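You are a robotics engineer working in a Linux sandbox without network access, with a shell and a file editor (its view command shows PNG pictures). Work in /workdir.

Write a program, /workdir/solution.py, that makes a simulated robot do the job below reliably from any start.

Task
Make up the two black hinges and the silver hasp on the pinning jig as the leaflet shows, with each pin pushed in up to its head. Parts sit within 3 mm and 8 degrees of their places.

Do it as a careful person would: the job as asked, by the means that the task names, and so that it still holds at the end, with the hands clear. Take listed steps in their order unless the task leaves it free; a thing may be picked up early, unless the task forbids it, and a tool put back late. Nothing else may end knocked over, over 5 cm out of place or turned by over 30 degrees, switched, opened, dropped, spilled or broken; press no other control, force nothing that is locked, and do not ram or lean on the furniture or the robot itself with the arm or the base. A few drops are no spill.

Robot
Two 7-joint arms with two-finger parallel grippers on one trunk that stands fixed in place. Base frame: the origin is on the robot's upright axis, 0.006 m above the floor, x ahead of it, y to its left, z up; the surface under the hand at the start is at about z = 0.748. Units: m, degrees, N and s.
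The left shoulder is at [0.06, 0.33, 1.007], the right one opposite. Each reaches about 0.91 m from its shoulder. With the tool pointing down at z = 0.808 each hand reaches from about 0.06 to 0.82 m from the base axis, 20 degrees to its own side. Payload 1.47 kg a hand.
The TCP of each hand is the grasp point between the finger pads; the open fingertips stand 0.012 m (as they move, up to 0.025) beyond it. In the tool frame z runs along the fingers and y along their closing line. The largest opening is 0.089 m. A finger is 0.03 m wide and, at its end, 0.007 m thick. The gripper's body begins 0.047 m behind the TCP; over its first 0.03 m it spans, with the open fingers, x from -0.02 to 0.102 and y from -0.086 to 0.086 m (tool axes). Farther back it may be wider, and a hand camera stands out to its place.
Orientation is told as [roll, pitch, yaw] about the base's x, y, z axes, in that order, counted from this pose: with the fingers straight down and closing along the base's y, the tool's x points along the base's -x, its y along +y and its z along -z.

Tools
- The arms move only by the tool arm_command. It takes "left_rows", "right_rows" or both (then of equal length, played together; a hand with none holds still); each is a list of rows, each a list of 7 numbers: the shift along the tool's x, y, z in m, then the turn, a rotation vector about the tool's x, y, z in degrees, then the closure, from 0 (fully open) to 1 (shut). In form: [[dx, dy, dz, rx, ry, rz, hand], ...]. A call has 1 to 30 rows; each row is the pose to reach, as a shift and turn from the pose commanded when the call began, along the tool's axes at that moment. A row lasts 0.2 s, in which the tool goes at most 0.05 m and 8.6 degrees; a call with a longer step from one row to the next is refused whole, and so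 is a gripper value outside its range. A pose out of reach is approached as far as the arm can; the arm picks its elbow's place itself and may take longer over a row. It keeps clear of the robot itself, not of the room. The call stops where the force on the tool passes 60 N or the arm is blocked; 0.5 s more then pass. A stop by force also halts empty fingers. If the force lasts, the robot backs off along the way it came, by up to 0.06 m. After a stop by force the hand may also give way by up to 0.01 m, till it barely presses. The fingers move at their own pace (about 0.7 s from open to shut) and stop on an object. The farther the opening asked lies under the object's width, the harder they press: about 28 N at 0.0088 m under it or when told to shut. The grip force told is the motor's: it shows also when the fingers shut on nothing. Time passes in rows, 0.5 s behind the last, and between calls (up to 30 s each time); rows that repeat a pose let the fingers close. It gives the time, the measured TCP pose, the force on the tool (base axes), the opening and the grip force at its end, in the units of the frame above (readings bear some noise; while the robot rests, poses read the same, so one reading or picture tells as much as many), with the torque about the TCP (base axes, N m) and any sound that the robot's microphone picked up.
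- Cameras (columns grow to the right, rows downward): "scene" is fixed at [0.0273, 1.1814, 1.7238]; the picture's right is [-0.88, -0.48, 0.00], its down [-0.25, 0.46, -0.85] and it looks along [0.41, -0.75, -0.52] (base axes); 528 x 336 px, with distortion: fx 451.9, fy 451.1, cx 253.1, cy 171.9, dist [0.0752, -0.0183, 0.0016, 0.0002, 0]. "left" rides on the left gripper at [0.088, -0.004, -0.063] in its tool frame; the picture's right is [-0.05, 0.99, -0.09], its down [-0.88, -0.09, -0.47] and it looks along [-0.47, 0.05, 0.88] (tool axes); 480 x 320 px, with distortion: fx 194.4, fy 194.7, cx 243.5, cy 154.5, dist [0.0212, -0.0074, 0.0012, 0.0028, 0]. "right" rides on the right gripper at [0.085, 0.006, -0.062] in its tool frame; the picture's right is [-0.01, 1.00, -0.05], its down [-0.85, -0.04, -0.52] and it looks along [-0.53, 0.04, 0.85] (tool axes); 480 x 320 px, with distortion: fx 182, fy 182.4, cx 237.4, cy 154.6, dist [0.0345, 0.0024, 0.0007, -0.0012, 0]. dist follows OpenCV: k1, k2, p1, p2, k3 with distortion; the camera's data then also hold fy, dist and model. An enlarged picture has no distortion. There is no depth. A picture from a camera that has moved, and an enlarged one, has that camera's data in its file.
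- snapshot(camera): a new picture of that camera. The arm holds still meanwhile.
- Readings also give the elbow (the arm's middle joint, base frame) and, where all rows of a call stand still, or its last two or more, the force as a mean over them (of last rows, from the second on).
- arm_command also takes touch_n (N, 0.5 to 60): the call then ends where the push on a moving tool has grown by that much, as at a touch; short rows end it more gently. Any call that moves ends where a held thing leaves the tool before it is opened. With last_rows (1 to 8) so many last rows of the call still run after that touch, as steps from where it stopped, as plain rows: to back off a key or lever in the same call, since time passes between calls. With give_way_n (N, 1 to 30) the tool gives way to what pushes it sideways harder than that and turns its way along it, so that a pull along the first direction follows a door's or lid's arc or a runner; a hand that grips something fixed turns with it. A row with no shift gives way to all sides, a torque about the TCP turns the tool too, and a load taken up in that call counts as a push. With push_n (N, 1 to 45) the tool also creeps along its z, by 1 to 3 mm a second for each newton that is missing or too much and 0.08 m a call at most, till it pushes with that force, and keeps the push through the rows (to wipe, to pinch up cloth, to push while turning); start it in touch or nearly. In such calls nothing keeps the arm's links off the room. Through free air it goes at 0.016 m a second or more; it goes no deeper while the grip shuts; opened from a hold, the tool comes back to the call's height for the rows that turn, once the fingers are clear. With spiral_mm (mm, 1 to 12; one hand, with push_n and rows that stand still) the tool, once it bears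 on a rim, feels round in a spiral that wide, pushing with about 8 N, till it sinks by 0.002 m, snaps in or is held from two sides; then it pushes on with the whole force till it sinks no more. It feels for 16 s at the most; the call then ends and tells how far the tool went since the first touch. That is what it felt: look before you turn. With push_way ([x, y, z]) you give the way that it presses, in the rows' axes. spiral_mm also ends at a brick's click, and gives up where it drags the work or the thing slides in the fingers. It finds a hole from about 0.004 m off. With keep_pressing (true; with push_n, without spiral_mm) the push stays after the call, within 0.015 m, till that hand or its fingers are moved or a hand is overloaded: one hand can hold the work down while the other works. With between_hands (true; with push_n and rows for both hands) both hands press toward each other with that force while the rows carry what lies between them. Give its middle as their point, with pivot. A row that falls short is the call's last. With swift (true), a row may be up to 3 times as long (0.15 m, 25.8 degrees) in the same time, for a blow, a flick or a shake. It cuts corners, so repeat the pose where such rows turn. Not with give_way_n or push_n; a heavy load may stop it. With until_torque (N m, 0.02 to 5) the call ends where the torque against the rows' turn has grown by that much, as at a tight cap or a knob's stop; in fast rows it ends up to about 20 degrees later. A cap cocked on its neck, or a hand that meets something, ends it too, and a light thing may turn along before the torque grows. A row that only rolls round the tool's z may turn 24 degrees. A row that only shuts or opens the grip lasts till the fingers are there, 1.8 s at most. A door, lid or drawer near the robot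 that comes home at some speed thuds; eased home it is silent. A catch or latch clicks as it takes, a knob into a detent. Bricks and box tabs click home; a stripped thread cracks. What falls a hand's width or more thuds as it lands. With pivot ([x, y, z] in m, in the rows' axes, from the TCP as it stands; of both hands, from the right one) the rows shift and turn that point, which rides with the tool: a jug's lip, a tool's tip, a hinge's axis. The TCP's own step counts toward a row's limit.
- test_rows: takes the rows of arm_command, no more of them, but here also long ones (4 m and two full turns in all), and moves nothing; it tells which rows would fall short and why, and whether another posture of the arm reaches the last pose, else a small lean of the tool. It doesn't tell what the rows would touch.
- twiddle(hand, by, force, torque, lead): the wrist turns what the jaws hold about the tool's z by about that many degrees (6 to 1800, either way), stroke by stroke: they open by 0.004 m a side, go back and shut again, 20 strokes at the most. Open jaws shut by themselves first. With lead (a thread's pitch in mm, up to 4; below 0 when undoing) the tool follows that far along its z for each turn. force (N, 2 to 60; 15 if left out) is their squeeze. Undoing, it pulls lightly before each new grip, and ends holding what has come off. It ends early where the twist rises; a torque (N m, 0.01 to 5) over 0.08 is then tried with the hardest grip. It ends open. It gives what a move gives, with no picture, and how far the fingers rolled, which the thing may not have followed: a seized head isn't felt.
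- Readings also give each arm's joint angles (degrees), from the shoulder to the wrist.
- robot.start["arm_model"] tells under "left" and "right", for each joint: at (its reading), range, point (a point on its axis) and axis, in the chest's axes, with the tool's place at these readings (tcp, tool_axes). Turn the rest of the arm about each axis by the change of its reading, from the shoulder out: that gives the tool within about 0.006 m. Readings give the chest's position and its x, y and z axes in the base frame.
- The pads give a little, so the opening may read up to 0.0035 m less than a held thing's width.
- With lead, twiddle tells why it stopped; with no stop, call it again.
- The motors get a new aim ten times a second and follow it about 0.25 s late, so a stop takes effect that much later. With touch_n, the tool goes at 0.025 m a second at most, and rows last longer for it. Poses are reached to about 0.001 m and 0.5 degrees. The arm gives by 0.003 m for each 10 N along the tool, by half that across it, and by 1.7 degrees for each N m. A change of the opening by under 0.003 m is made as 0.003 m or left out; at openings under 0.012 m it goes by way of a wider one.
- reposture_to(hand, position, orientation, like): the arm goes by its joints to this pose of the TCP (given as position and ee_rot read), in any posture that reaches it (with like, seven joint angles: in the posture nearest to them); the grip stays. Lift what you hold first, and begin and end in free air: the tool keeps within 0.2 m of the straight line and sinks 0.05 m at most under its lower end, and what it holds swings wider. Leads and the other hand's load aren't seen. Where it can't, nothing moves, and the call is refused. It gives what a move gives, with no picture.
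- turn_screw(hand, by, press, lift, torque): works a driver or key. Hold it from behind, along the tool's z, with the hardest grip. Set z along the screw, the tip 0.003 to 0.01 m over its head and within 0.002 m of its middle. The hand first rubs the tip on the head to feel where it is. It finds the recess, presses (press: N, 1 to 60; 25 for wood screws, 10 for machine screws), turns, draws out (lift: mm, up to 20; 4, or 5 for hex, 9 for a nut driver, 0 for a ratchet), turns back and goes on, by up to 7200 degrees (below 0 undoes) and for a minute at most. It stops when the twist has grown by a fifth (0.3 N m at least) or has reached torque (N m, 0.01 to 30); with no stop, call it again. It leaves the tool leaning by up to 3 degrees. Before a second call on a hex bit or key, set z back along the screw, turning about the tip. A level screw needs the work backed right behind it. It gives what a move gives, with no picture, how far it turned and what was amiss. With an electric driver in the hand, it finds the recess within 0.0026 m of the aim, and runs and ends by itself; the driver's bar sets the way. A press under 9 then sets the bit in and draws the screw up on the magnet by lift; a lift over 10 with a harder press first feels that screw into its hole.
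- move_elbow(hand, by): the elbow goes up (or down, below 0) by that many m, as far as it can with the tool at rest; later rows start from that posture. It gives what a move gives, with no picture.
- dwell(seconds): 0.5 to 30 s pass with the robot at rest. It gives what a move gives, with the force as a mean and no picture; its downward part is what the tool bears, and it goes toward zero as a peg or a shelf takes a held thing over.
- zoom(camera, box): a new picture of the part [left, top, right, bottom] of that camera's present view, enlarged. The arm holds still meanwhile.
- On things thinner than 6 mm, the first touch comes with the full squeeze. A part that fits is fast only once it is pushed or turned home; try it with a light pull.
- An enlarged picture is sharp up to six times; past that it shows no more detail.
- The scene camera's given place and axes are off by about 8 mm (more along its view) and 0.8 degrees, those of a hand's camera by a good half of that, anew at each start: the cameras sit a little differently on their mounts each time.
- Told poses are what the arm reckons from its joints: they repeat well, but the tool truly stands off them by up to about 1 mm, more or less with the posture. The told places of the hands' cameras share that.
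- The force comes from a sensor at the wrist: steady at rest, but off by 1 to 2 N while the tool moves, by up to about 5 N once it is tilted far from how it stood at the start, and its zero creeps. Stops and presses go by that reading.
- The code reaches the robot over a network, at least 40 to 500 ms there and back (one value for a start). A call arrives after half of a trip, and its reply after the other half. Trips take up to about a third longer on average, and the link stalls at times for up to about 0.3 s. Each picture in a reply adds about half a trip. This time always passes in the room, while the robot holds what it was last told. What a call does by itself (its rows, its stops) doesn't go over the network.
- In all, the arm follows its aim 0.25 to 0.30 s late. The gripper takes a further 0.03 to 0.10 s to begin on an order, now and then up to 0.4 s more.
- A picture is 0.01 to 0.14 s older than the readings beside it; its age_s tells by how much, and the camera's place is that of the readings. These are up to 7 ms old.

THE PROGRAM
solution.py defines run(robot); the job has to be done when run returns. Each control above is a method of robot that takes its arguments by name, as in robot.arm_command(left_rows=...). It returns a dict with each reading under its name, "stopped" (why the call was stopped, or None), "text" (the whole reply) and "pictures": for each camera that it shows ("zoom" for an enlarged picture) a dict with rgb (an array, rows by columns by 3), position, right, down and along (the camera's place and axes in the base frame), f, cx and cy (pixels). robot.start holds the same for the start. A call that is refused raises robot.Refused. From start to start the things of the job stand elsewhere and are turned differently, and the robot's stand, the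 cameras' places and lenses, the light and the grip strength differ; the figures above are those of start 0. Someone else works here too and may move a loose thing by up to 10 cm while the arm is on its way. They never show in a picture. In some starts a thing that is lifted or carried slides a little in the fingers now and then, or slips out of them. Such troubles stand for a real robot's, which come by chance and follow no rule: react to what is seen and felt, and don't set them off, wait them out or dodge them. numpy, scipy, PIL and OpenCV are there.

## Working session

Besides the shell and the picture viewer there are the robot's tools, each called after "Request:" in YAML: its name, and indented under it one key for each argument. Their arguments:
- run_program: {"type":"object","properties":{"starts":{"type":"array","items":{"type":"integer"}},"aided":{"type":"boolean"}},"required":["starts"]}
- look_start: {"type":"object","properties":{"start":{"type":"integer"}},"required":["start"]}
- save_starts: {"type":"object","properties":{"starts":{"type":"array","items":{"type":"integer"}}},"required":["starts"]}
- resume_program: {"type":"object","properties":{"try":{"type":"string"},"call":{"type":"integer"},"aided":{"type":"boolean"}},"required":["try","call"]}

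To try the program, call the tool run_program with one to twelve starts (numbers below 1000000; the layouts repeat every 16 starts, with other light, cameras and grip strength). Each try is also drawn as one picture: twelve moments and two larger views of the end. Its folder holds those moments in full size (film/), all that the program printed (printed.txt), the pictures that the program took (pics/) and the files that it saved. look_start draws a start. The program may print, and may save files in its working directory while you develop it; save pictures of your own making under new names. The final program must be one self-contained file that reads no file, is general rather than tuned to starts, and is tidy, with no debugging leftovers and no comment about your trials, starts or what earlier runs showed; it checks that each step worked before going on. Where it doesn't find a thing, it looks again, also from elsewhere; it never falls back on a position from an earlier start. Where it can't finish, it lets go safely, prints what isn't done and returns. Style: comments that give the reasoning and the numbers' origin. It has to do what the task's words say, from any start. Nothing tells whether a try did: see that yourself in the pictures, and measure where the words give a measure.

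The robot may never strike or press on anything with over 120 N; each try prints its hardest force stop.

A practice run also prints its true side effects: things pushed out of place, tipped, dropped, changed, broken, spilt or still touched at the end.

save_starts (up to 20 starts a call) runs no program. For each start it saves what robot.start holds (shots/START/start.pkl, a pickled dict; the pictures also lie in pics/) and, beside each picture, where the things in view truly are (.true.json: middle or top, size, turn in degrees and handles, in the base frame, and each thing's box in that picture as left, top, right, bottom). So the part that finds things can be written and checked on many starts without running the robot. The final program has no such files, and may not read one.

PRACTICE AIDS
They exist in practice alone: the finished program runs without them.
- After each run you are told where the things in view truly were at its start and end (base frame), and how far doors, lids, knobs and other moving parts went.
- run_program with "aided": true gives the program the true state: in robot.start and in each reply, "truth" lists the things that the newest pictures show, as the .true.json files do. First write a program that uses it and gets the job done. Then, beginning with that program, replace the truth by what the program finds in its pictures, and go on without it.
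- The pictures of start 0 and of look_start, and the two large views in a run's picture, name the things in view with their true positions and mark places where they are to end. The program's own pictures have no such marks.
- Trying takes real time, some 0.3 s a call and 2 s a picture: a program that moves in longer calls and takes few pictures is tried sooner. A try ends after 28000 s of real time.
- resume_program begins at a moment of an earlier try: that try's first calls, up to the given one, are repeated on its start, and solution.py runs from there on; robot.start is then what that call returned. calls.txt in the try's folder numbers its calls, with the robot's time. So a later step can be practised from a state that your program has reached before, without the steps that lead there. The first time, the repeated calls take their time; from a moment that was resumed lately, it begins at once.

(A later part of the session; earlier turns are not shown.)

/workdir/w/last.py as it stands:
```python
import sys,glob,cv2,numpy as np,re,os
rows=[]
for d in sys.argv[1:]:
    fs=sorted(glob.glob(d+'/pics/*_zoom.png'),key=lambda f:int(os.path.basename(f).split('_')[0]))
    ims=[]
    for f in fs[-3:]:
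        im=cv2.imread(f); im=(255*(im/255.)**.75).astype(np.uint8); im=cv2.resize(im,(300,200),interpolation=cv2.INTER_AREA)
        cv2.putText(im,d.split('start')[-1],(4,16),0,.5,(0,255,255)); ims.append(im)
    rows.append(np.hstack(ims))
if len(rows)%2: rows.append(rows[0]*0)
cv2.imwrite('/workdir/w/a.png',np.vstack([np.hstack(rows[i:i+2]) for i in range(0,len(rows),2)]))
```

Request:
run_program:
  starts: [112,113,114,115,116,125]

```text
start 112: the program ran to its end; ended at 929 s after 713 calls; force stops 0; side effects: none; picture: runs/062_start112/film.png
truly, at the start (base frame, m): outer hinge leaf middle [0.67, 0.193, 0.776], turned -136.0 degrees; inner hinge leaf middle [0.617, -0.156, 0.775], turned -155.0 degrees; long hinge pin middle [0.655, 0.038, 0.773], turned -97.0 degrees; outer hinge leaf middle [0.608, 0.134, 0.776], turned -136.0 degrees; inner hinge leaf middle [0.606, -0.257, 0.775], turned -95.0 degrees; long hinge pin middle [0.65, 0.002, 0.773], turned -97.0 degrees; outer hasp leaf middle [0.731, 0.253, 0.776], turned -136.0 degrees; slotted hasp strap middle [0.596, -0.377, 0.775], turned -95.0 degrees; long hinge pin middle [0.646, -0.035, 0.773], turned -97.0 degrees; trunk staple middle [0.71, -0.199, 0.762], turned -113.0 degrees; inner leaf board middle [0.604, -0.283, 0.758], turned -95.0 degrees; outer leaf board middle [0.671, 0.195, 0.759], turned -136.0 degrees; pin board middle [0.648, -0.025, 0.761], turned -97.0 degrees
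truly, at the end (base frame, m): outer hinge leaf middle [0.791, -0.019, 0.789], turned -95.0 degrees; inner hinge leaf middle [0.801, 0.067, 0.789], turned -97.0 degrees; long hinge pin middle [0.797, 0.087, 0.789], turned -95.0 degrees; outer hinge leaf middle [0.806, 0.107, 0.789], turned -95.0 degrees; inner hinge leaf middle [0.786, -0.058, 0.789], turned -98.0 degrees; long hinge pin middle [0.782, -0.038, 0.789], turned -95.0 degrees; outer hasp leaf middle [0.776, -0.144, 0.789], turned -95.0 degrees; slotted hasp strap middle [0.768, -0.213, 0.789], turned -97.0 degrees; long hinge pin middle [0.767, -0.164, 0.789], turned -95.0 degrees; trunk staple middle [0.764, -0.24, 0.793], turned -97.0 degrees; inner leaf board middle [0.604, -0.283, 0.758], turned -95.0 degrees; outer leaf board middle [0.671, 0.195, 0.759], turned -136.0 degrees; pin board middle [0.648, -0.025, 0.761], turned -97.0 degrees; large thumb nut middle [0.706, 0.593, 0.765], turned -116.0 degrees
A step didn't work: the left arm was stopped: stopped in row 4 (left hand): the held thing left the tool.
A step didn't work: the left arm was stopped: stopped in row 4 (left hand): the held thing left the tool.
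Both hinges and the hasp are made up, with each pin in up to its head.

start 113: the program ran to its end; ended at 1040 s after 613 calls; force stops 0; side effects: none; picture: runs/062_start113/film.png
truly, at the start (base frame, m): outer hinge leaf middle [0.568, 0.228, 0.854], turned -111.0 degrees; inner hinge leaf middle [0.509, -0.164, 0.854], turned -74.0 degrees; long hinge pin middle [0.647, 0.086, 0.85], turned -110.0 degrees; outer hinge leaf middle [0.546, 0.139, 0.854], turned 159.0 degrees; inner hinge leaf middle [0.534, -0.252, 0.854], turned -74.0 degrees; long hinge pin middle [0.632, 0.046, 0.85], turned -110.0 degrees; outer hasp leaf middle [0.599, 0.312, 0.854], turned -111.0 degrees; slotted hasp strap middle [0.567, -0.369, 0.854], turned -74.0 degrees; long hinge pin middle [0.618, 0.005, 0.85], turned -110.0 degrees; trunk staple middle [0.666, -0.265, 0.837], turned -16.0 degrees; outer leaf board middle [0.568, 0.23, 0.836], turned -111.0 degrees; inner leaf board middle [0.541, -0.277, 0.835], turned -74.0 degrees; pin board middle [0.623, 0.015, 0.837], turned -110.0 degrees
truly, at the end (base frame, m): outer hinge leaf middle [0.766, 0.144, 0.864], turned -93.0 degrees; inner hinge leaf middle [0.763, 0.104, 0.864], turned -97.0 degrees; long hinge pin middle [0.737, -0.122, 0.864], turned -94.0 degrees; outer hinge leaf middle [0.756, 0.02, 0.864], turned -93.0 degrees; inner hinge leaf middle [0.752, -0.019, 0.864], turned -97.0 degrees; long hinge pin middle [0.747, 0.001, 0.864], turned -94.0 degrees; outer hasp leaf middle [0.745, -0.103, 0.864], turned -93.0 degrees; slotted hasp strap middle [0.739, -0.169, 0.864], turned -96.0 degrees; long hinge pin middle [0.758, 0.124, 0.864], turned -93.0 degrees; trunk staple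 middle [0.736, -0.198, 0.868], turned -95.0 degrees; outer leaf board middle [0.568, 0.23, 0.836], turned -111.0 degrees; inner leaf board middle [0.541, -0.277, 0.835], turned -74.0 degrees; pin board middle [0.623, 0.015, 0.837], turned -110.0 degrees; guide plate middle [0.719, 0.602, 0.851], turned 32.0 degrees; leaflet middle [0.927, -0.138, 0.976], turned -99.0 degrees; back stop middle [0.682, 0.661, 0.851], turned -148.0 degrees
Both hinges and the hasp are made up, with each pin in up to its head.

start 114: the program ran to its end; ended at 906 s after 676 calls; force stops 0; side effects: none; picture: runs/062_start114/film.png
truly, at the start (base frame, m): outer hinge leaf middle [0.562, -0.491, 0.856], turned -111.0 degrees; inner hinge leaf middle [0.667, 0.15, 0.855], turned -88.0 degrees; long hinge pin middle [0.623, -0.149, 0.853], turned -89.0 degrees; outer hinge leaf middle [0.529, -0.578, 0.856], turned -111.0 degrees; inner hinge leaf middle [0.67, 0.066, 0.855], turned -88.0 degrees; long hinge pin middle [0.624, -0.192, 0.853], turned -89.0 degrees; outer hasp leaf middle [0.595, -0.405, 0.856], turned -111.0 degrees; slotted hasp strap middle [0.673, -0.046, 0.855], turned -88.0 degrees; long hinge pin middle [0.625, -0.234, 0.853], turned -89.0 degrees; trunk staple middle [0.673, -0.563, 0.84], turned -71.0 degrees; outer leaf board middle [0.563, -0.489, 0.839], turned -111.0 degrees; large thumb nut middle [0.612, 0.384, 0.845], turned -115.0 degrees; large thumb nut middle [0.636, 0.435, 0.845], turned -115.0 degrees; spacer sleeve middle [0.658, 0.484, 0.848], turned -115.0 degrees; pin board middle [0.626, -0.223, 0.84], turned -89.0 degrees; back stop middle [0.705, 0.431, 0.854], turned -115.0 degrees
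truly, at the end (base frame, m): outer hinge leaf middle [0.784, -0.068, 0.866], turned -95.0 degrees; inner hinge leaf middle [0.765, -0.223, 0.866], turned -98.0 degrees; long hinge pin middle [0.775, -0.085, 0.866], turned -95.0 degrees; outer hinge leaf middle [0.77, -0.185, 0.866], turned -95.0 degrees; inner hinge leaf middle [0.779, -0.105, 0.866], turned -98.0 degrees; long hinge pin middle [0.747, -0.32, 0.866], turned -96.0 degrees; outer hasp leaf middle [0.756, -0.303, 0.866], turned -95.0 degrees; slotted hasp strap middle [0.748, -0.366, 0.866], turned -98.0 degrees; long hinge pin middle [0.761, -0.204, 0.866], turned -95.0 degrees; trunk staple middle [0.744, -0.393, 0.869], turned -98.0 degrees; large thumb nut middle [0.612, 0.384, 0.845], turned -115.0 degrees; outer leaf board middle [0.563, -0.489, 0.839], turned -111.0 degrees; large thumb nut middle [0.636, 0.435, 0.845], turned -115.0 degrees; back stop middle [0.705, 0.431, 0.854], turned -115.0 degrees; pin board middle [0.626, -0.223, 0.84], turned -89.0 degrees; plate board middle [0.705, 0.431, 0.838], turned -115.0 degrees
Both hinges and the hasp are made up, with each pin in up to its head.

start 115: the program ran to its end; ended at 1322 s after 879 calls; force stops 0; side effects: none; picture: runs/062_start115/film.png
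truly, at the start (base frame, m): outer hinge leaf middle [0.751, 0.209, 0.702], turned -102.0 degrees; inner hinge leaf middle [0.65, -0.156, 0.704], turned 103.0 degrees; long hinge pin middle [0.55, -0.343, 0.701], turned 100.0 degrees; outer hinge leaf middle [0.734, 0.128, 0.702], turned -102.0 degrees; inner hinge leaf middle [0.634, -0.087, 0.704], turned 103.0 degrees; long hinge pin middle [0.544, -0.309, 0.701], turned 100.0 degrees; outer hasp leaf middle [0.768, 0.291, 0.702], turned -102.0 degrees; slotted hasp strap middle [0.613, 0.006, 0.704], turned 103.0 degrees; long hinge pin middle [0.538, -0.274, 0.701], turned 100.0 degrees; trunk staple middle [0.525, 0.047, 0.69], turned -61.0 degrees; spacer sleeve middle [0.745, 0.544, 0.696], turned -115.0 degrees; large thumb nut middle [0.725, 0.501, 0.693], turned -115.0 degrees; pin board middle [0.538, -0.283, 0.69], turned 100.0 degrees; large thumb nut middle [0.703, 0.456, 0.693], turned -115.0 degrees; back stop middle [0.786, 0.496, 0.701], turned -115.0 degrees; plate board middle [0.786, 0.496, 0.688], turned -115.0 degrees
truly, at the end (base frame, m): outer hinge leaf middle [0.799, 0.051, 0.713], turned -94.0 degrees; inner hinge leaf middle [0.786, -0.092, 0.713], turned -96.0 degrees; long hinge pin middle [0.792, 0.034, 0.713], turned -94.0 degrees; outer hinge leaf middle [0.789, -0.057, 0.713], turned -94.0 degrees; inner hinge leaf middle [0.795, 0.016, 0.713], turned -97.0 degrees; long hinge pin middle [0.782, -0.074, 0.713], turned -94.0 degrees; outer hasp leaf middle [0.779, -0.165, 0.713], turned -94.0 degrees; slotted hasp strap middle [0.773, -0.224, 0.713], turned -96.0 degrees; long hinge pin middle [0.772, -0.182, 0.713], turned 86.0 degrees; trunk staple middle [0.77, -0.248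, 0.716], turned -95.0 degrees; pin board middle [0.538, -0.283, 0.69], turned 100.0 degrees; outer leaf board middle [0.752, 0.211, 0.687], turned -102.0 degrees; large thumb nut middle [0.703, 0.456, 0.693], turned -115.0 degrees; large thumb nut middle [0.725, 0.501, 0.693], turned -115.0 degrees; back stop middle [0.786, 0.496, 0.701], turned -115.0 degrees; plate board middle [0.786, 0.496, 0.688], turned -115.0 degrees
A step didn't work: the right arm was stopped: stopped in row 4 (right hand): the held thing left the tool.
A step didn't work: the right arm was stopped: stopped in row 4 (right hand): the held thing left the tool.
Both hinges and the hasp are made up, with each pin in up to its head.

start 116: the program ran to its end; ended at 994 s after 696 calls; force stops 0; side effects: none; picture: runs/062_start116/film.png
truly, at the start (base frame, m): outer hinge leaf middle [0.558, 0.119, 0.757], turned -89.0 degrees; inner hinge leaf middle [0.6, -0.251, 0.759], turned -107.0 degrees; long hinge pin middle [0.598, -0.049, 0.756], turned -114.0 degrees; outer hinge leaf middle [0.56, 0.043, 0.757], turned -89.0 degrees; inner hinge leaf middle [0.577, -0.326, 0.759], turned -107.0 degrees; long hinge pin middle [0.584, -0.081, 0.756], turned -114.0 degrees; outer hasp leaf middle [0.557, 0.194, 0.757], turned -89.0 degrees; slotted hasp strap middle [0.548, -0.425, 0.759], turned -107.0 degrees; long hinge pin middle [0.57, -0.113, 0.756], turned -114.0 degrees; trunk staple middle [0.688, 0.008, 0.744], turned 36.0 degrees; outer leaf board middle [0.558, 0.12, 0.742], turned -89.0 degrees; pin board middle [0.575, -0.105, 0.745], turned -114.0 degrees; inner leaf board middle [0.571, -0.347, 0.743], turned -107.0 degrees; large thumb nut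 middle [0.671, 0.405, 0.749], turned -46.0 degrees; large thumb nut middle [0.706, 0.37, 0.749], turned -46.0 degrees
truly, at the end (base frame, m): outer hinge leaf middle [0.75, 0.016, 0.766], turned -86.0 degrees; inner hinge leaf middle [0.755, -0.115, 0.766], turned -88.0 degrees; long hinge pin middle [0.753, -0.199, 0.765], turned -86.0 degrees; outer hinge leaf middle [0.754, -0.083, 0.766], turned -86.0 degrees; inner hinge leaf middle [0.751, -0.015, 0.766], turned -89.0 degrees; long hinge pin middle [0.749, -0.1, 0.766], turned -86.0 degrees; outer hasp leaf middle [0.757, -0.183, 0.766], turned -86.0 degrees; slotted hasp strap middle [0.759, -0.237, 0.766], turned -89.0 degrees; long hinge pin middle [0.745, 0.0, 0.766], turned -86.0 degrees; trunk staple middle [0.759, -0.26, 0.769], turned 92.0 degrees; inner leaf board middle [0.571, -0.347, 0.743], turned -107.0 degrees; spacer sleeve middle [0.637, 0.44, 0.751], turned -46.0 degrees; large thumb nut middle [0.671, 0.405, 0.749], turned -46.0 degrees; large thumb nut middle [0.706, 0.37, 0.749], turned -46.0 degrees; back stop middle [0.696, 0.462, 0.757], turned -46.0 degrees; plate board middle [0.696, 0.462, 0.743], turned -46.0 degrees
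A step didn't work: the staple isn't where it was.
A step didn't work: the left arm was stopped: stopped in row 5 (left hand): the held thing left the tool.
A step didn't work: the right arm was stopped: stopped in row 16 (right hand): the held thing left the tool.
A step didn't work: the inner hinge leaf doesn't go down into its place.
Both hinges and the hasp are made up, with each pin in up to its head.

start 125: the program ran to its end; ended at 1036 s after 665 calls; force stops 0; side effects: none; picture: runs/062_start125/film.png
truly, at the start (base frame, m): outer hinge leaf middle [0.649, 0.266, 0.749], turned -95.0 degrees; inner hinge leaf middle [0.712, -0.237, 0.748], turned -94.0 degrees; long hinge pin middle [0.682, 0.025, 0.746], turned -110.0 degrees; outer hinge leaf middle [0.642, 0.19, 0.749], turned -95.0 degrees; inner hinge leaf middle [0.707, -0.308, 0.748], turned -94.0 degrees; long hinge pin middle [0.669, -0.011, 0.746], turned -110.0 degrees; outer hasp leaf middle [0.656, 0.343, 0.749], turned -95.0 degrees; slotted hasp strap middle [0.702, -0.402, 0.748], turned -94.0 degrees; long hinge pin middle [0.656, -0.047, 0.746], turned -110.0 degrees; trunk staple middle [0.763, 0.242, 0.734], turned 166.0 degrees; outer leaf board middle [0.649, 0.268, 0.732], turned -95.0 degrees; pin board middle [0.661, -0.038, 0.734], turned -110.0 degrees; large thumb nut middle [0.65, 0.503, 0.737], turned -101.0 degrees; inner leaf board middle [0.706, -0.328, 0.732], turned -94.0 degrees
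truly, at the end (base frame, m): outer hinge leaf middle [0.789, 0.126, 0.758], turned -92.0 degrees; inner hinge leaf middle [0.787, 0.091, 0.758], turned -95.0 degrees; long hinge pin middle [0.776, -0.004, 0.759], turned -92.0 degrees; outer hinge leaf middle [0.783, 0.013, 0.758], turned -92.0 degrees; inner hinge leaf middle [0.781, -0.022, 0.758], turned -95.0 degrees; long hinge pin middle [0.783, 0.109, 0.759], turned -92.0 degrees; outer hasp leaf middle [0.777, -0.1, 0.758], turned -92.0 degrees; slotted hasp strap middle [0.773, -0.161, 0.758], turned -94.0 degrees; long hinge pin middle [0.77, -0.117, 0.759], turned -92.0 degrees; trunk staple middle [0.771, -0.185, 0.762], turned 87.0 degrees; outer leaf board middle [0.649, 0.268, 0.732], turned -95.0 degrees; inner leaf board middle [0.706, -0.328, 0.732], turned -94.0 degrees; large thumb nut middle [0.65, 0.503, 0.737], turned -101.0 degrees; large thumb nut middle [0.659, 0.553, 0.737], turned -101.0 degrees; back stop middle [0.72, 0.563, 0.745], turned -101.0 degrees; plate board middle [0.72, 0.563, 0.732], turned -101.0 degrees
Both hinges and the hasp are made up, with each pin in up to its head.
```

```bash
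cd /workdir && cmp solution.py w/final_v2.py && echo same && wc -l solution.py && ls runs | tail -8 && python w/last.py runs/062_*
```

```text
same
2069 solution.py
060_start100
061_start100
062_start112
062_start113
062_start114
062_start115
062_start116
062_start125
```

Request:
run_program:
  starts: [117,118,119,120,121]

```text
start 117: the program ran to its end; ended at 870 s after 669 calls; force stops 0; side effects: none; picture: runs/063_start117/film.png
truly, at the start (base frame, m): outer hinge leaf middle [0.595, 0.101, 0.765], turned -117.0 degrees; inner hinge leaf middle [0.664, -0.347, 0.762], turned -77.0 degrees; long hinge pin middle [0.649, -0.075, 0.761], turned -78.0 degrees; outer hinge leaf middle [0.555, 0.02, 0.765], turned -117.0 degrees; inner hinge leaf middle [0.683, -0.431, 0.762], turned -77.0 degrees; long hinge pin middle [0.658, -0.115, 0.761], turned -78.0 degrees; outer hasp leaf middle [0.629, 0.17, 0.765], turned 86.0 degrees; slotted hasp strap middle [0.709, -0.544, 0.762], turned -77.0 degrees; long hinge pin middle [0.667, -0.156, 0.761], turned -78.0 degrees; trunk staple middle [0.718, 0.104, 0.747], turned 143.0 degrees; outer leaf board middle [0.596, 0.102, 0.746], turned -117.0 degrees
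truly, at the end (base frame, m): outer hinge leaf middle [0.772, 0.043, 0.773], turned -89.0 degrees; inner hinge leaf middle [0.771, 0.005, 0.773], turned -93.0 degrees; long hinge pin middle [0.765, -0.097, 0.773], turned -89.0 degrees; outer hinge leaf middle [0.771, -0.078, 0.773], turned -89.0 degrees; inner hinge leaf middle [0.771, -0.116, 0.773], turned -92.0 degrees; long hinge pin middle [0.765, 0.023, 0.773], turned -90.0 degrees; outer hasp leaf middle [0.77, -0.198, 0.773], turned -89.0 degrees; slotted hasp strap middle [0.769, -0.264, 0.773], turned -92.0 degrees; long hinge pin middle [0.764, -0.218, 0.773], turned 91.0 degrees; trunk staple middle [0.769, -0.29, 0.777], turned 90.0 degrees; large thumb nut middle [0.642, 0.48, 0.752], turned -56.0 degrees; inner leaf board middle [0.689, -0.456, 0.745], turned -77.0 degrees; large thumb nut middle [0.61, 0.528, 0.752], turned -56.0 degrees; pin board middle [0.666, -0.145, 0.748], turned -78.0 degrees; outer leaf board middle [0.596, 0.102, 0.746], turned -117.0 degrees; spacer sleeve middle [0.579, 0.574, 0.755], turned -56.0 degrees
A step didn't work: the staple doesn't sit in its place.
A step didn't work: the right arm was stopped: stopped in row 3 (right hand): the held thing left the tool.
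Both hinges and the hasp are made up, with each pin in up to its head.

start 118: the program ran to its end; ended at 1209 s after 806 calls; force stops 0; side effects: none; picture: runs/063_start118/film.png
truly, at the start (base frame, m): outer hinge leaf middle [0.641, 0.228, 0.748], turned -146.0 degrees; inner hinge leaf middle [0.583, -0.262, 0.748], turned -87.0 degrees; long hinge pin middle [0.557, -0.014, 0.749], turned -58.0 degrees; outer hinge leaf middle [0.578, 0.185, 0.748], turned -146.0 degrees; inner hinge leaf middle [0.587, -0.34, 0.748], turned -87.0 degrees; long hinge pin middle [0.576, -0.045, 0.749], turned -58.0 degrees; outer hasp leaf middle [0.705, 0.27, 0.748], turned -146.0 degrees; slotted hasp strap middle [0.593, -0.443, 0.748], turned -87.0 degrees; long hinge pin middle [0.596, -0.077, 0.749], turned -58.0 degrees; trunk staple middle [0.512, -0.315, 0.735], turned 134.0 degrees; inner leaf board middle [0.588, -0.362, 0.733], turned -87.0 degrees; pin board middle [0.592, -0.068, 0.737], turned -58.0 degrees; outer leaf board middle [0.643, 0.229, 0.733], turned -146.0 degrees; large thumb nut middle [0.633, 0.424, 0.739], turned -107.0 degrees
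truly, at the end (base frame, m): outer hinge leaf middle [0.726, -0.066, 0.757], turned -96.0 degrees; inner hinge leaf middle [0.735, 0.004, 0.757], turned -99.0 degrees; long hinge pin middle [0.704, -0.185, 0.757], turned 80.0 degrees; outer hinge leaf middle [0.74, 0.037, 0.757], turned -96.0 degrees; inner hinge leaf middle [0.721, -0.099, 0.757], turned -99.0 degrees; long hinge pin middle [0.718, -0.082, 0.757], turned -96.0 degrees; outer hasp leaf middle [0.712, -0.17, 0.757], turned -96.0 degrees; slotted hasp strap middle [0.703, -0.225, 0.757], turned -99.0 degrees; long hinge pin middle [0.733, 0.021, 0.757], turned -96.0 degrees; trunk staple middle [0.7, -0.248, 0.76], turned 81.0 degrees; inner leaf board middle [0.588, -0.362, 0.733], turned -87.0 degrees; outer leaf board middle [0.643, 0.228, 0.733], turned -146.0 degrees; large thumb nut middle [0.633, 0.424, 0.739], turned -107.0 degrees; large thumb nut middle [0.648, 0.472, 0.739], turned -107.0 degrees; back stop middle [0.71, 0.477, 0.747], turned -107.0 degrees; plate board middle [0.71, 0.477, 0.733], turned -107.0 degrees
A step didn't work: the pin doesn't go into the knuckle.
A step didn't work: the pin doesn't go into the knuckle.
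A step didn't work: the right arm was stopped: stopped in row 3 (right hand): the held thing left the tool.
Both hinges and the hasp are made up, with each pin in up to its head.

start 119: the program ran to its end; ended at 1074 s after 651 calls; force stops 0; side effects: none; picture: runs/063_start119/film.png
truly, at the start (base frame, m): outer hinge leaf middle [0.599, 0.161, 0.772], turned -100.0 degrees; inner hinge leaf middle [0.674, -0.295, 0.773], turned -65.0 degrees; long hinge pin middle [0.576, -0.068, 0.771], turned -97.0 degrees; outer hinge leaf middle [0.582, 0.071, 0.772], turned -100.0 degrees; inner hinge leaf middle [0.713, -0.38, 0.773], turned -65.0 degrees; long hinge pin middle [0.571, -0.106, 0.771], turned -97.0 degrees; outer hasp leaf middle [0.616, 0.252, 0.772], turned -100.0 degrees; slotted hasp strap middle [0.765, -0.493, 0.773], turned -65.0 degrees; long hinge pin middle [0.567, -0.144, 0.771], turned -97.0 degrees; trunk staple middle [0.458, 0.096, 0.757], turned -154.0 degrees; pin board middle [0.57, -0.134, 0.758], turned -97.0 degrees; inner leaf board middle [0.724, -0.404, 0.755], turned -65.0 degrees; outer leaf board middle [0.599, 0.163, 0.755], turned -100.0 degrees
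truly, at the end (base frame, m): outer hinge leaf middle [0.735, -0.046, 0.783], turned -86.0 degrees; inner hinge leaf middle [0.736, -0.084, 0.783], turned -89.0 degrees; long hinge pin middle [0.734, -0.184, 0.782], turned -87.0 degrees; outer hinge leaf middle [0.731, 0.073, 0.783], turned -86.0 degrees; inner hinge leaf middle [0.732, 0.035, 0.783], turned -90.0 degrees; long hinge pin middle [0.73, -0.066, 0.783], turned -86.0 degrees; outer hasp leaf middle [0.739, -0.165, 0.783], turned -86.0 degrees; slotted hasp strap middle [0.741, -0.229, 0.783], turned -89.0 degrees; long hinge pin middle [0.725, 0.054, 0.783], turned -87.0 degrees; trunk staple middle [0.742, -0.256, 0.786], turned 92.0 degrees; inner leaf board middle [0.724, -0.404, 0.755], turned -65.0 degrees; pin board middle [0.57, -0.134, 0.758], turned -97.0 degrees; outer leaf board middle [0.599, 0.163, 0.755], turned -100.0 degrees; guide plate middle [0.714, 0.539, 0.771], turned 47.0 degrees; large thumb nut middle [0.562, 0.571, 0.761], turned -133.0 degrees; back stop middle [0.664, 0.585, 0.77], turned -133.0 degrees
A step didn't work: the outer hasp leaf isn't where it was.
Both hinges and the hasp are made up, with each pin in up to its head.

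start 120: the program ran to its end; ended at 1001 s after 643 calls; force stops 0; side effects: none; picture: runs/063_start120/film.png
truly, at the start (base frame, m): outer hinge leaf middle [0.544, -0.02, 0.853], turned -77.0 degrees; inner hinge leaf middle [0.616, -0.278, 0.853], turned -65.0 degrees; long hinge pin middle [0.708, 0.322, 0.852], turned -97.0 degrees; outer hinge leaf middle [0.565, -0.108, 0.853], turned -77.0 degrees; inner hinge leaf middle [0.651, -0.352, 0.853], turned -65.0 degrees; long hinge pin middle [0.703, 0.28, 0.852], turned -97.0 degrees; outer hasp leaf middle [0.524, 0.068, 0.853], turned -77.0 degrees; slotted hasp strap middle [0.698, -0.451, 0.853], turned -65.0 degrees; long hinge pin middle [0.698, 0.239, 0.852], turned -97.0 degrees; trunk staple middle [0.696, -0.173, 0.836], turned 84.0 degrees; outer leaf board middle [0.544, -0.018, 0.835], turned -77.0 degrees; spacer sleeve middle [0.65, 0.626, 0.845], turned -52.0 degrees; large thumb nut middle [0.685, 0.583, 0.841], turned -52.0 degrees
truly, at the end (base frame, m): outer hinge leaf middle [0.774, 0.128, 0.861], turned -91.0 degrees; inner hinge leaf middle [0.768, -0.022, 0.861], turned -94.0 degrees; long hinge pin middle [0.759, -0.119, 0.861], turned -91.0 degrees; outer hinge leaf middle [0.77, 0.014, 0.861], turned -90.0 degrees; inner hinge leaf middle [0.772, 0.092, 0.861], turned -94.0 degrees; long hinge pin middle [0.767, 0.11, 0.861], turned -90.0 degrees; outer hasp leaf middle [0.765, -0.101, 0.861], turned -91.0 degrees; slotted hasp strap middle [0.763, -0.163, 0.861], turned -93.0 degrees; long hinge pin middle [0.763, -0.004, 0.861], turned -91.0 degrees; trunk staple middle [0.762, -0.189, 0.864], turned 88.0 degrees; inner leaf board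 middle [0.661, -0.374, 0.835], turned -65.0 degrees; pin board middle [0.701, 0.25, 0.838], turned -97.0 degrees; large thumb nut middle [0.721, 0.538, 0.841], turned -52.0 degrees; large thumb nut middle [0.685, 0.583, 0.841], turned -52.0 degrees; spacer sleeve middle [0.65, 0.626, 0.845], turned -52.0 degrees; outer leaf board middle [0.544, -0.018, 0.835], turned -77.0 degrees
A step didn't work: the right arm was stopped: stopped in row 12 (right hand): the held thing left the tool.
Both hinges and the hasp are made up, with each pin in up to its head.

start 121: the program ran to its end; ended at 915 s after 681 calls; force stops 0; side effects: none; picture: runs/063_start121/film.png
truly, at the start (base frame, m): outer hinge leaf middle [0.722, -0.293, 0.769], turned -102.0 degrees; inner hinge leaf middle [0.648, 0.45, 0.769], turned -101.0 degrees; long hinge pin middle [0.683, 0.07, 0.767], turned -104.0 degrees; outer hinge leaf middle [0.702, -0.384, 0.769], turned -102.0 degrees; inner hinge leaf middle [0.631, 0.357, 0.769], turned -101.0 degrees; long hinge pin middle [0.673, 0.03, 0.767], turned -104.0 degrees; outer hasp leaf middle [0.741, -0.203, 0.769], turned -102.0 degrees; slotted hasp strap middle [0.607, 0.235, 0.769], turned -101.0 degrees; long hinge pin middle [0.663, -0.009, 0.767], turned -104.0 degrees; trunk staple middle [0.661, -0.081, 0.763], turned -148.0 degrees; pin board middle [0.667, 0.001, 0.753], turned -104.0 degrees; inner leaf board middle [0.626, 0.331, 0.75], turned -101.0 degrees; outer leaf board middle [0.722, -0.291, 0.75], turned -102.0 degrees
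truly, at the end (base frame, m): outer hinge leaf middle [0.769, 0.213, 0.779], turned -78.0 degrees; inner hinge leaf middle [0.8, 0.049, 0.779], turned -81.0 degrees; long hinge pin middle [0.766, 0.192, 0.779], turned -78.0 degrees; outer hinge leaf middle [0.792, 0.088, 0.779], turned -78.0 degrees; inner hinge leaf middle [0.776, 0.173, 0.779], turned -81.0 degrees; long hinge pin middle [0.813, -0.057, 0.779], turned -78.0 degrees; outer hasp leaf middle [0.816, -0.036, 0.779], turned -78.0 degrees; slotted hasp strap middle [0.828, -0.104, 0.779], turned -80.0 degrees; long hinge pin middle [0.789, 0.067, 0.779], turned -78.0 degrees; trunk staple middle [0.833, -0.132, 0.783], turned -80.0 degrees; inner leaf board middle [0.626, 0.331, 0.75], turned -101.0 degrees; large thumb nut middle [0.571, 0.569, 0.756], turned -63.0 degrees; outer leaf board middle [0.722, -0.291, 0.75], turned -102.0 degrees; large thumb nut middle [0.544, 0.62, 0.756], turned -63.0 degrees; plate board middle [0.592, 0.673, 0.749], turned -63.0 degrees; pin board middle [0.667, 0.001, 0.753], turned -104.0 degrees
A step didn't work: the hasp strap isn't where it was.
Both hinges and the hasp are made up, with each pin in up to its head.
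```

```bash
cd /workdir && cmp solution.py w/final_v2.py && echo same && cat w/last.py && python w/last.py runs/062_* && cp w/a.png w/a062.png && python w/last.py runs/063_* && cp w/a.png w/a063.png
```

```text
same
import sys,glob,cv2,numpy as np,re,os
rows=[]
for d in sys.argv[1:]:
    fs=sorted(glob.glob(d+'/pics/*_zoom.png'),key=lambda f:int(os.path.basename(f).split('_')[0]))
    ims=[]
    for f in fs[-3:]:
        im=cv2.imread(f); im=(255*(im/255.)**.75).astype(np.uint8); im=cv2.resize(im,(300,200),interpolation=cv2.INTER_AREA)
        cv2.putText(im,d.split('start')[-1],(4,16),0,.5,(0,255,255)); ims.append(im)
    rows.append(np.hstack(ims))
if len(rows)%2: rows.append(rows[0]*0)
cv2.imwrite('/workdir/w/a.png',np.vstack([np.hstack(rows[i:i+2]) for i in range(0,len(rows),2)]))
```

View /workdir/w/a062.png

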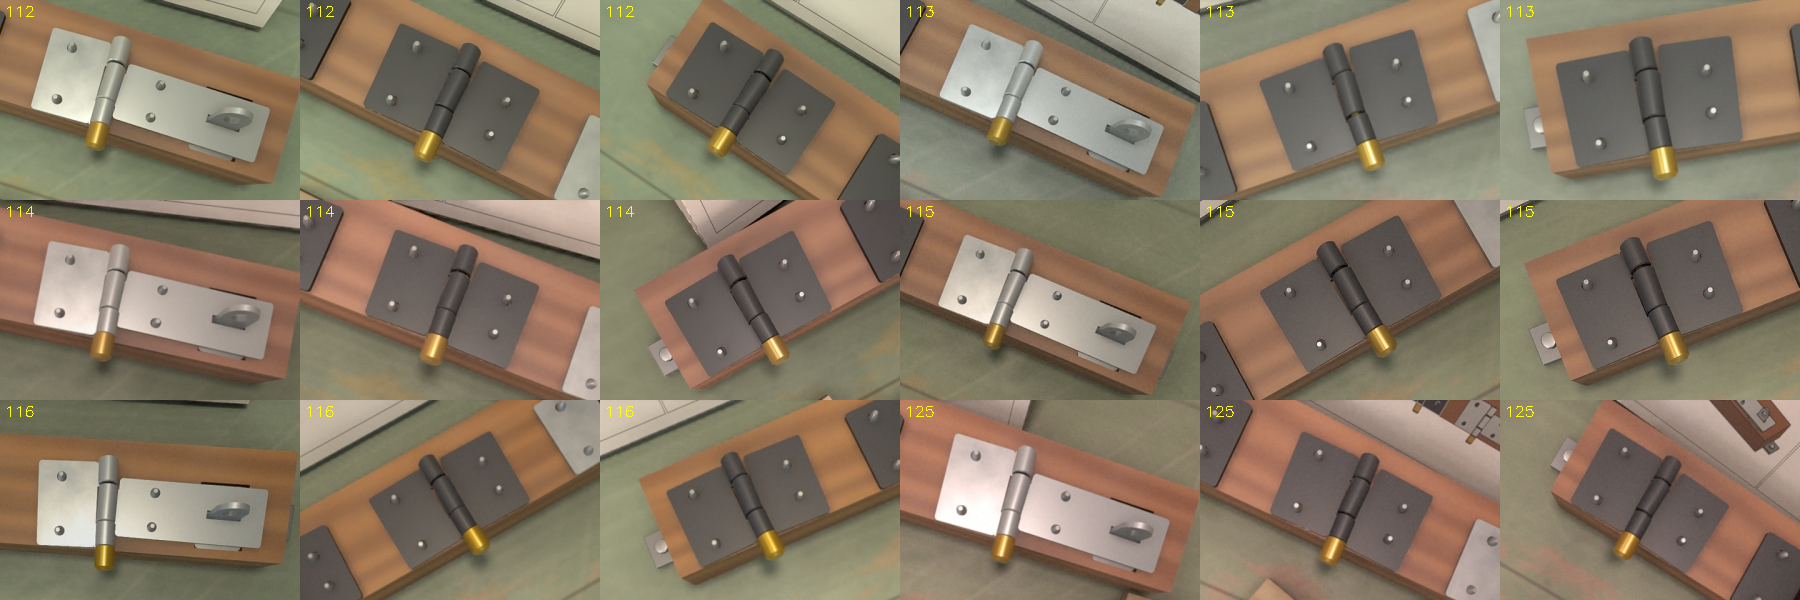

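View /workdir/w/a063.png

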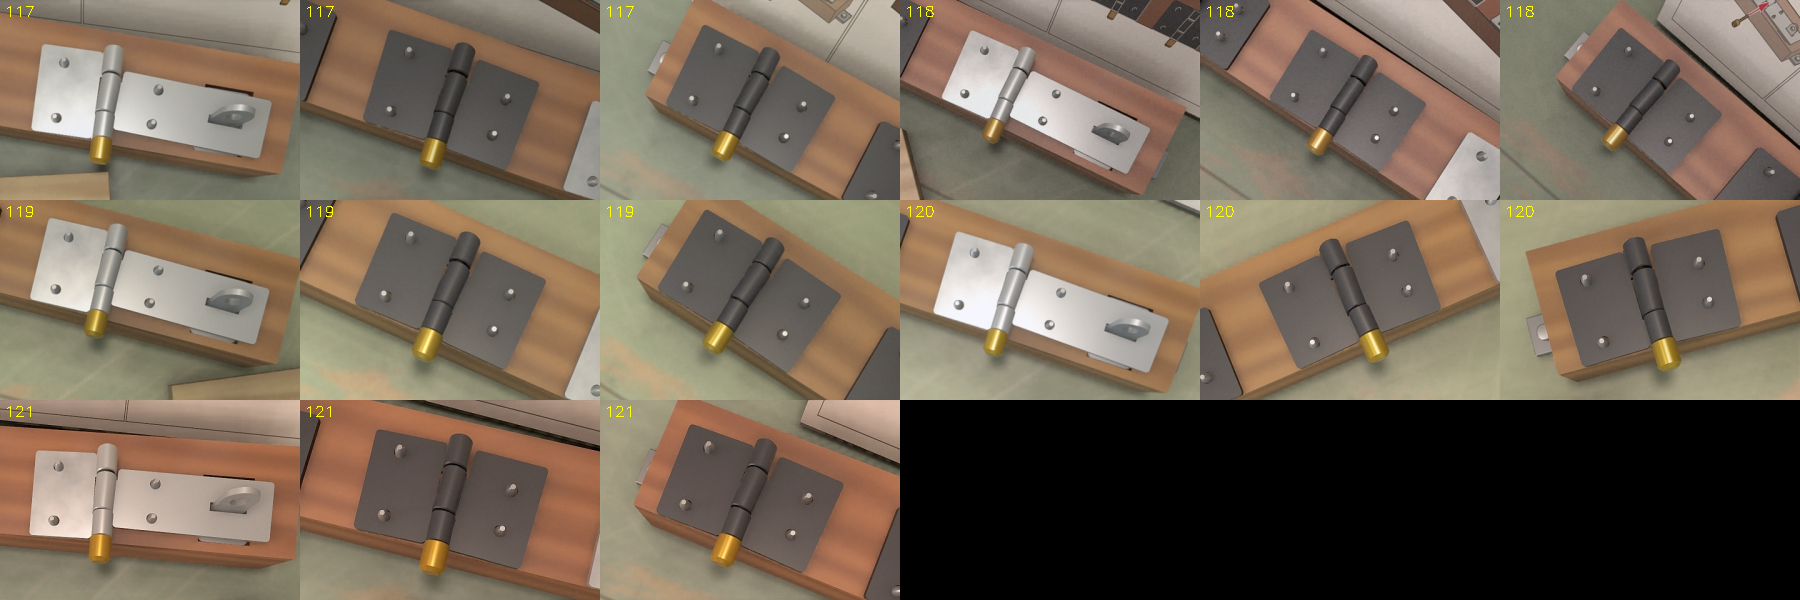

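Request:
run_program:
  starts: [122,123,124,126,127]

```text
start 122: the program ran to its end; ended at 920 s after 653 calls; force stops 0; side effects: none; picture: runs/064_start122/film.png
truly, at the start (base frame, m): outer hinge leaf middle [0.616, -0.228, 0.872], turned -81.0 degrees; inner hinge leaf middle [0.626, 0.46, 0.874], turned -126.0 degrees; long hinge pin middle [0.595, 0.124, 0.869], turned -76.0 degrees; outer hinge leaf middle [0.631, -0.321, 0.872], turned -81.0 degrees; inner hinge leaf middle [0.574, 0.388, 0.874], turned -126.0 degrees; long hinge pin middle [0.604, 0.087, 0.869], turned -76.0 degrees; outer hasp leaf middle [0.6, -0.134, 0.872], turned -81.0 degrees; slotted hasp strap middle [0.506, 0.293, 0.874], turned -126.0 degrees; long hinge pin middle [0.613, 0.049, 0.869], turned -76.0 degrees; trunk staple middle [0.47, 0.052, 0.857], turned 75.0 degrees; pin board middle [0.612, 0.059, 0.857], turned -76.0 degrees; inner leaf board middle [0.56, 0.368, 0.856], turned -126.0 degrees; outer leaf board middle [0.615, -0.226, 0.855], turned -81.0 degrees
truly, at the end (base frame, m): outer hinge leaf middle [0.714, 0.227, 0.882], turned -82.0 degrees; inner hinge leaf middle [0.732, 0.075, 0.882], turned -85.0 degrees; long hinge pin middle [0.724, 0.093, 0.882], turned -82.0 degrees; outer hinge leaf middle [0.727, 0.112, 0.882], turned -82.0 degrees; inner hinge leaf middle [0.718, 0.191, 0.882], turned -85.0 degrees; long hinge pin middle [0.71, 0.208, 0.882], turned -82.0 degrees; outer hasp leaf middle [0.741, -0.003, 0.882], turned -82.0 degrees; slotted hasp strap middle [0.747, -0.066, 0.882], turned -85.0 degrees; long hinge pin middle [0.737, -0.023, 0.882], turned -82.0 degrees; trunk staple middle [0.75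, -0.091, 0.885], turned 97.0 degrees; inner leaf board middle [0.56, 0.368, 0.856], turned -126.0 degrees; outer leaf board middle [0.615, -0.226, 0.855], turned -81.0 degrees; pin board middle [0.612, 0.059, 0.857], turned -76.0 degrees; guide plate middle [0.625, 0.772, 0.871], turned 75.0 degrees
A step didn't work: the right arm was stopped: stopped in row 13 (right hand): the held thing left the tool.
A step didn't work: the outer hinge leaf isn't where it was.
Both hinges and the hasp are made up, with each pin in up to its head.

start 123: the program ran to its end; ended at 887 s after 625 calls; force stops 0; side effects: none; picture: runs/064_start123/film.png
truly, at the start (base frame, m): outer hinge leaf middle [0.633, -0.465, 0.869], turned -93.0 degrees; inner hinge leaf middle [0.579, 0.213, 0.871], turned -83.0 degrees; long hinge pin middle [0.464, -0.107, 0.867], turned -43.0 degrees; outer hinge leaf middle [0.628, -0.559, 0.869], turned -93.0 degrees; inner hinge leaf middle [0.591, 0.125, 0.871], turned -83.0 degrees; long hinge pin middle [0.496, -0.136, 0.867], turned -43.0 degrees; outer hasp leaf middle [0.637, -0.372, 0.869], turned -93.0 degrees; slotted hasp strap middle [0.606, 0.008, 0.871], turned -83.0 degrees; long hinge pin middle [0.528, -0.166, 0.867], turned -43.0 degrees; trunk staple middle [0.487, -0.379, 0.854], turned -102.0 degrees; inner leaf board middle [0.594, 0.1, 0.853], turned -83.0 degrees; pin board middle [0.521, -0.157, 0.854], turned -43.0 degrees; outer leaf board middle [0.633, -0.463, 0.851], turned -93.0 degrees
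truly, at the end (base frame, m): outer hinge leaf middle [0.711, -0.127, 0.88], turned -90.0 degrees; inner hinge leaf middle [0.71, -0.165, 0.88], turned -93.0 degrees; long hinge pin middle [0.708, -0.025, 0.88], turned -90.0 degrees; outer hinge leaf middle [0.714, -0.006, 0.88], turned -90.0 degrees; inner hinge leaf middle [0.713, -0.044, 0.88], turned -93.0 degrees; long hinge pin middle [0.705, -0.146, 0.88], turned -90.0 degrees; outer hasp leaf middle [0.709, -0.248, 0.88], turned -90.0 degrees; slotted hasp strap middle [0.706, -0.313, 0.88], turned -93.0 degrees; long hinge pin middle [0.702, -0.267, 0.88], turned -90.0 degrees; trunk staple middle [0.705, -0.34, 0.883], turned -91.0 degrees; large thumb nut middle [0.563, 0.392, 0.858], turned -95.0 degrees; large thumb nut middle [0.567, 0.449, 0.858], turned -95.0 degrees; back stop middle [0.635, 0.469, 0.867], turned -95.0 degrees; outer leaf board middle [0.633, -0.463, 0.851], turned -93.0 degrees; plate board middle [0.635, 0.469, 0.852], turned -95.0 degrees; guide plate middle [0.704, 0.463, 0.868], turned 85.0 degrees
Both hinges and the hasp are made up, with each pin in up to its head.

start 124: the program ran to its end; ended at 883 s after 638 calls; force stops 0; side effects: none; picture: runs/064_start124/film.png
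truly, at the start (base frame, m): outer hinge leaf middle [0.555, -0.103, 0.675], turned -139.0 degrees; inner hinge leaf middle [0.572, -0.348, 0.675], turned -123.0 degrees; long hinge pin middle [0.601, 0.176, 0.674], turned -116.0 degrees; outer hinge leaf middle [0.498, -0.152, 0.675], turned -139.0 degrees; inner hinge leaf middle [0.528, -0.417, 0.675], turned -123.0 degrees; long hinge pin middle [0.585, 0.142, 0.674], turned -116.0 degrees; outer hasp leaf middle [0.611, -0.054, 0.675], turned -139.0 degrees; slotted hasp strap middle [0.469, -0.509, 0.675], turned -123.0 degrees; long hinge pin middle [0.569, 0.109, 0.674], turned -116.0 degrees; trunk staple middle [0.417, -0.108, 0.66], turned 141.0 degrees; outer leaf board middle [0.556, -0.102, 0.659], turned -139.0 degrees; inner leaf board middle [0.515, -0.437, 0.659], turned -123.0 degrees; pin board middle [0.574, 0.117, 0.662], turned -116.0 degrees; leaflet middle [0.852, -0.228, 0.776], turned -99.0 degrees
truly, at the end (base frame, m): outer hinge leaf middle [0.697, -0.013, 0.682], turned -95.0 degrees; inner hinge leaf middle [0.693, -0.044, 0.682], turned -99.0 degrees; long hinge pin middle [0.665, -0.226, 0.682], turned -95.0 degrees; outer hinge leaf middle [0.685, -0.111, 0.682], turned -95.0 degrees; inner hinge leaf middle [0.681, -0.143, 0.682], turned -98.0 degrees; long hinge pin middle [0.677, -0.127, 0.682], turned -95.0 degrees; outer hasp leaf middle [0.672, -0.21, 0.682], turned -95.0 degrees; slotted hasp strap middle [0.665, -0.264, 0.682], turned -98.0 degrees; long hinge pin middle [0.69, -0.028, 0.682], turned -95.0 degrees; trunk staple middle [0.662, -0.286, 0.685], turned 83.0 degrees; inner leaf board middle [0.515, -0.437, 0.659], turned -123.0 degrees; large thumb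 nut middle [0.625, 0.389, 0.665], turned -118.0 degrees; pin board middle [0.574, 0.117, 0.662], turned -116.0 degrees; large thumb nut middle [0.648, 0.433, 0.665], turned -118.0 degrees; back stop middle [0.709, 0.426, 0.673], turned -118.0 degrees; guide plate middle [0.762, 0.398, 0.673], turned 62.0 degrees
Both hinges and the hasp are made up, with each pin in up to its head.

start 126: the program ran to its end; ended at 1819 s after 1289 calls; force stops 0; side effects: none; picture: runs/064_start126/film.png
truly, at the start (base frame, m): outer hinge leaf middle [0.617, 0.162, 0.731], turned 85.0 degrees; inner hinge leaf middle [0.568, -0.086, 0.731], turned -36.0 degrees; long hinge pin middle [0.65, 0.358, 0.727], turned 113.0 degrees; outer hinge leaf middle [0.624, 0.235, 0.731], turned 85.0 degrees; inner hinge leaf middle [0.629, -0.13, 0.731], turned -36.0 degrees; long hinge pin middle [0.637, 0.388, 0.727], turned 113.0 degrees; outer hasp leaf middle [0.61, 0.089, 0.731], turned 85.0 degrees; slotted hasp strap middle [0.709, -0.187, 0.731], turned -36.0 degrees; long hinge pin middle [0.625, 0.418, 0.727], turned 113.0 degrees; trunk staple middle [0.585, 0.011, 0.717], turned -13.0 degrees; inner leaf board middle [0.646, -0.142, 0.715], turned -36.0 degrees; outer leaf board middle [0.617, 0.16, 0.715], turned 85.0 degrees; pin board middle [0.627, 0.409, 0.716], turned 113.0 degrees
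truly, at the end (base frame, m): outer hinge leaf middle [0.767, 0.173, 0.74], turned -81.0 degrees; inner hinge leaf middle [0.757, 0.247, 0.74], turned -84.0 degrees; long hinge pin middle [0.764, 0.155, 0.74], turned -81.0 degrees; outer hinge leaf middle [0.752, 0.281, 0.74], turned -81.0 degrees; inner hinge leaf middle [0.771, 0.139, 0.74], turned -85.0 degrees; long hinge pin middle [0.749, 0.263, 0.74], turned 101.0 degrees; outer hasp leaf middle [0.781, 0.065, 0.74], turned -81.0 degrees; slotted hasp strap middle [0.788, 0.006, 0.74], turned -84.0 degrees; long hinge pin middle [0.778, 0.047, 0.74], turned 100.0 degrees; trunk staple middle [0.791, -0.018, 0.744], turned -82.0 degrees; pin board middle [0.627, 0.409, 0.716], turned 113.0 degrees; inner leaf board middle [0.646, -0.142, 0.715], turned -36.0 degrees; large thumb nut middle [0.568, 0.638, 0.72], turned -108.0 degrees; outer leaf board middle [0.618, 0.16, 0.715], turned 85.0 degrees; large thumb nut middle [0.584, 0.685, 0.72], turned -108.0 degrees; back stop middle [0.645, 0.688, 0.728], turned -108.0 degrees
A step didn't work: the left arm was stopped: stopped in row 3 (left hand): the held thing left the tool.
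A step didn't work: the left arm was stopped: stopped in row 6 (left hand): the held thing left the tool.
A step didn't work: the left arm was stopped: stopped in row 7 (left hand): the held thing left the tool.
A step didn't work: the right arm was stopped: stopped in row 12 (right hand): the held thing left the tool.
A step didn't work: the left arm was stopped: stopped in row 19 (left hand): the held thing left the tool.
A step didn't work: the pin isn't where it was.
A step didn't work: the pin isn't where it was.
A step didn't work: the pin isn't where it was.
A step didn't work: the pin isn't where it was.
A step didn't work: the pin isn't where it was.
Both hinges and the hasp are made up, with each pin in up to its head.

start 127: the program ran to its end; ended at 1076 s after 684 calls; force stops 0; side effects: none; picture: runs/064_start127/film.png
truly, at the start (base frame, m): outer hinge leaf middle [0.48, -0.16, 0.731], turned 76.0 degrees; inner hinge leaf middle [0.582, 0.182, 0.73], turned 92.0 degrees; long hinge pin middle [0.615, 0.046, 0.728], turned -99.0 degrees; outer hinge leaf middle [0.5, -0.079, 0.731], turned 76.0 degrees; inner hinge leaf middle [0.58, 0.262, 0.73], turned 92.0 degrees; long hinge pin middle [0.609, 0.009, 0.728], turned -99.0 degrees; outer hasp leaf middle [0.455, -0.25, 0.731], turned -26.0 degrees; slotted hasp strap middle [0.576, 0.369, 0.73], turned 92.0 degrees; long hinge pin middle [0.603, -0.027, 0.728], turned -99.0 degrees; trunk staple middle [0.65, -0.233, 0.717], turned 177.0 degrees; inner leaf board middle [0.579, 0.285, 0.714], turned 92.0 degrees; outer leaf board middle [0.479, -0.162, 0.715], turned 76.0 degrees; pin board middle [0.606, -0.018, 0.716], turned -99.0 degrees
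truly, at the end (base frame, m): outer hinge leaf middle [0.714, 0.102, 0.742], turned -93.0 degrees; inner hinge leaf middle [0.72, 0.181, 0.742], turned -96.0 degrees; long hinge pin middle [0.706, 0.083, 0.742], turned -93.0 degrees; outer hinge leaf middle [0.724, 0.218, 0.742], turned -93.0 degrees; inner hinge leaf middle [0.71, 0.065, 0.742], turned -96.0 degrees; long hinge pin middle [0.696, -0.033, 0.742], turned -93.0 degrees; outer hasp leaf middle [0.704, -0.015, 0.742], turned -93.0 degrees; slotted hasp strap middle [0.698, -0.078, 0.742], turned -96.0 degrees; long hinge pin middle [0.716, 0.199, 0.742], turned -93.0 degrees; trunk staple middle [0.696, -0.103, 0.746], turned -95.0 degrees; inner leaf board middle [0.579, 0.286, 0.714], turned 92.0 degrees; outer leaf board middle [0.479, -0.162, 0.715], turned 76.0 degrees; pin board middle [0.606, -0.018, 0.716], turned -99.0 degrees; large thumb nut middle [0.545, 0.642, 0.72], turned -110.0 degrees; leaflet middle [0.866, -0.012, 0.828], turned -91.0 degrees
Both hinges and the hasp are made up, with each pin in up to its head.
```

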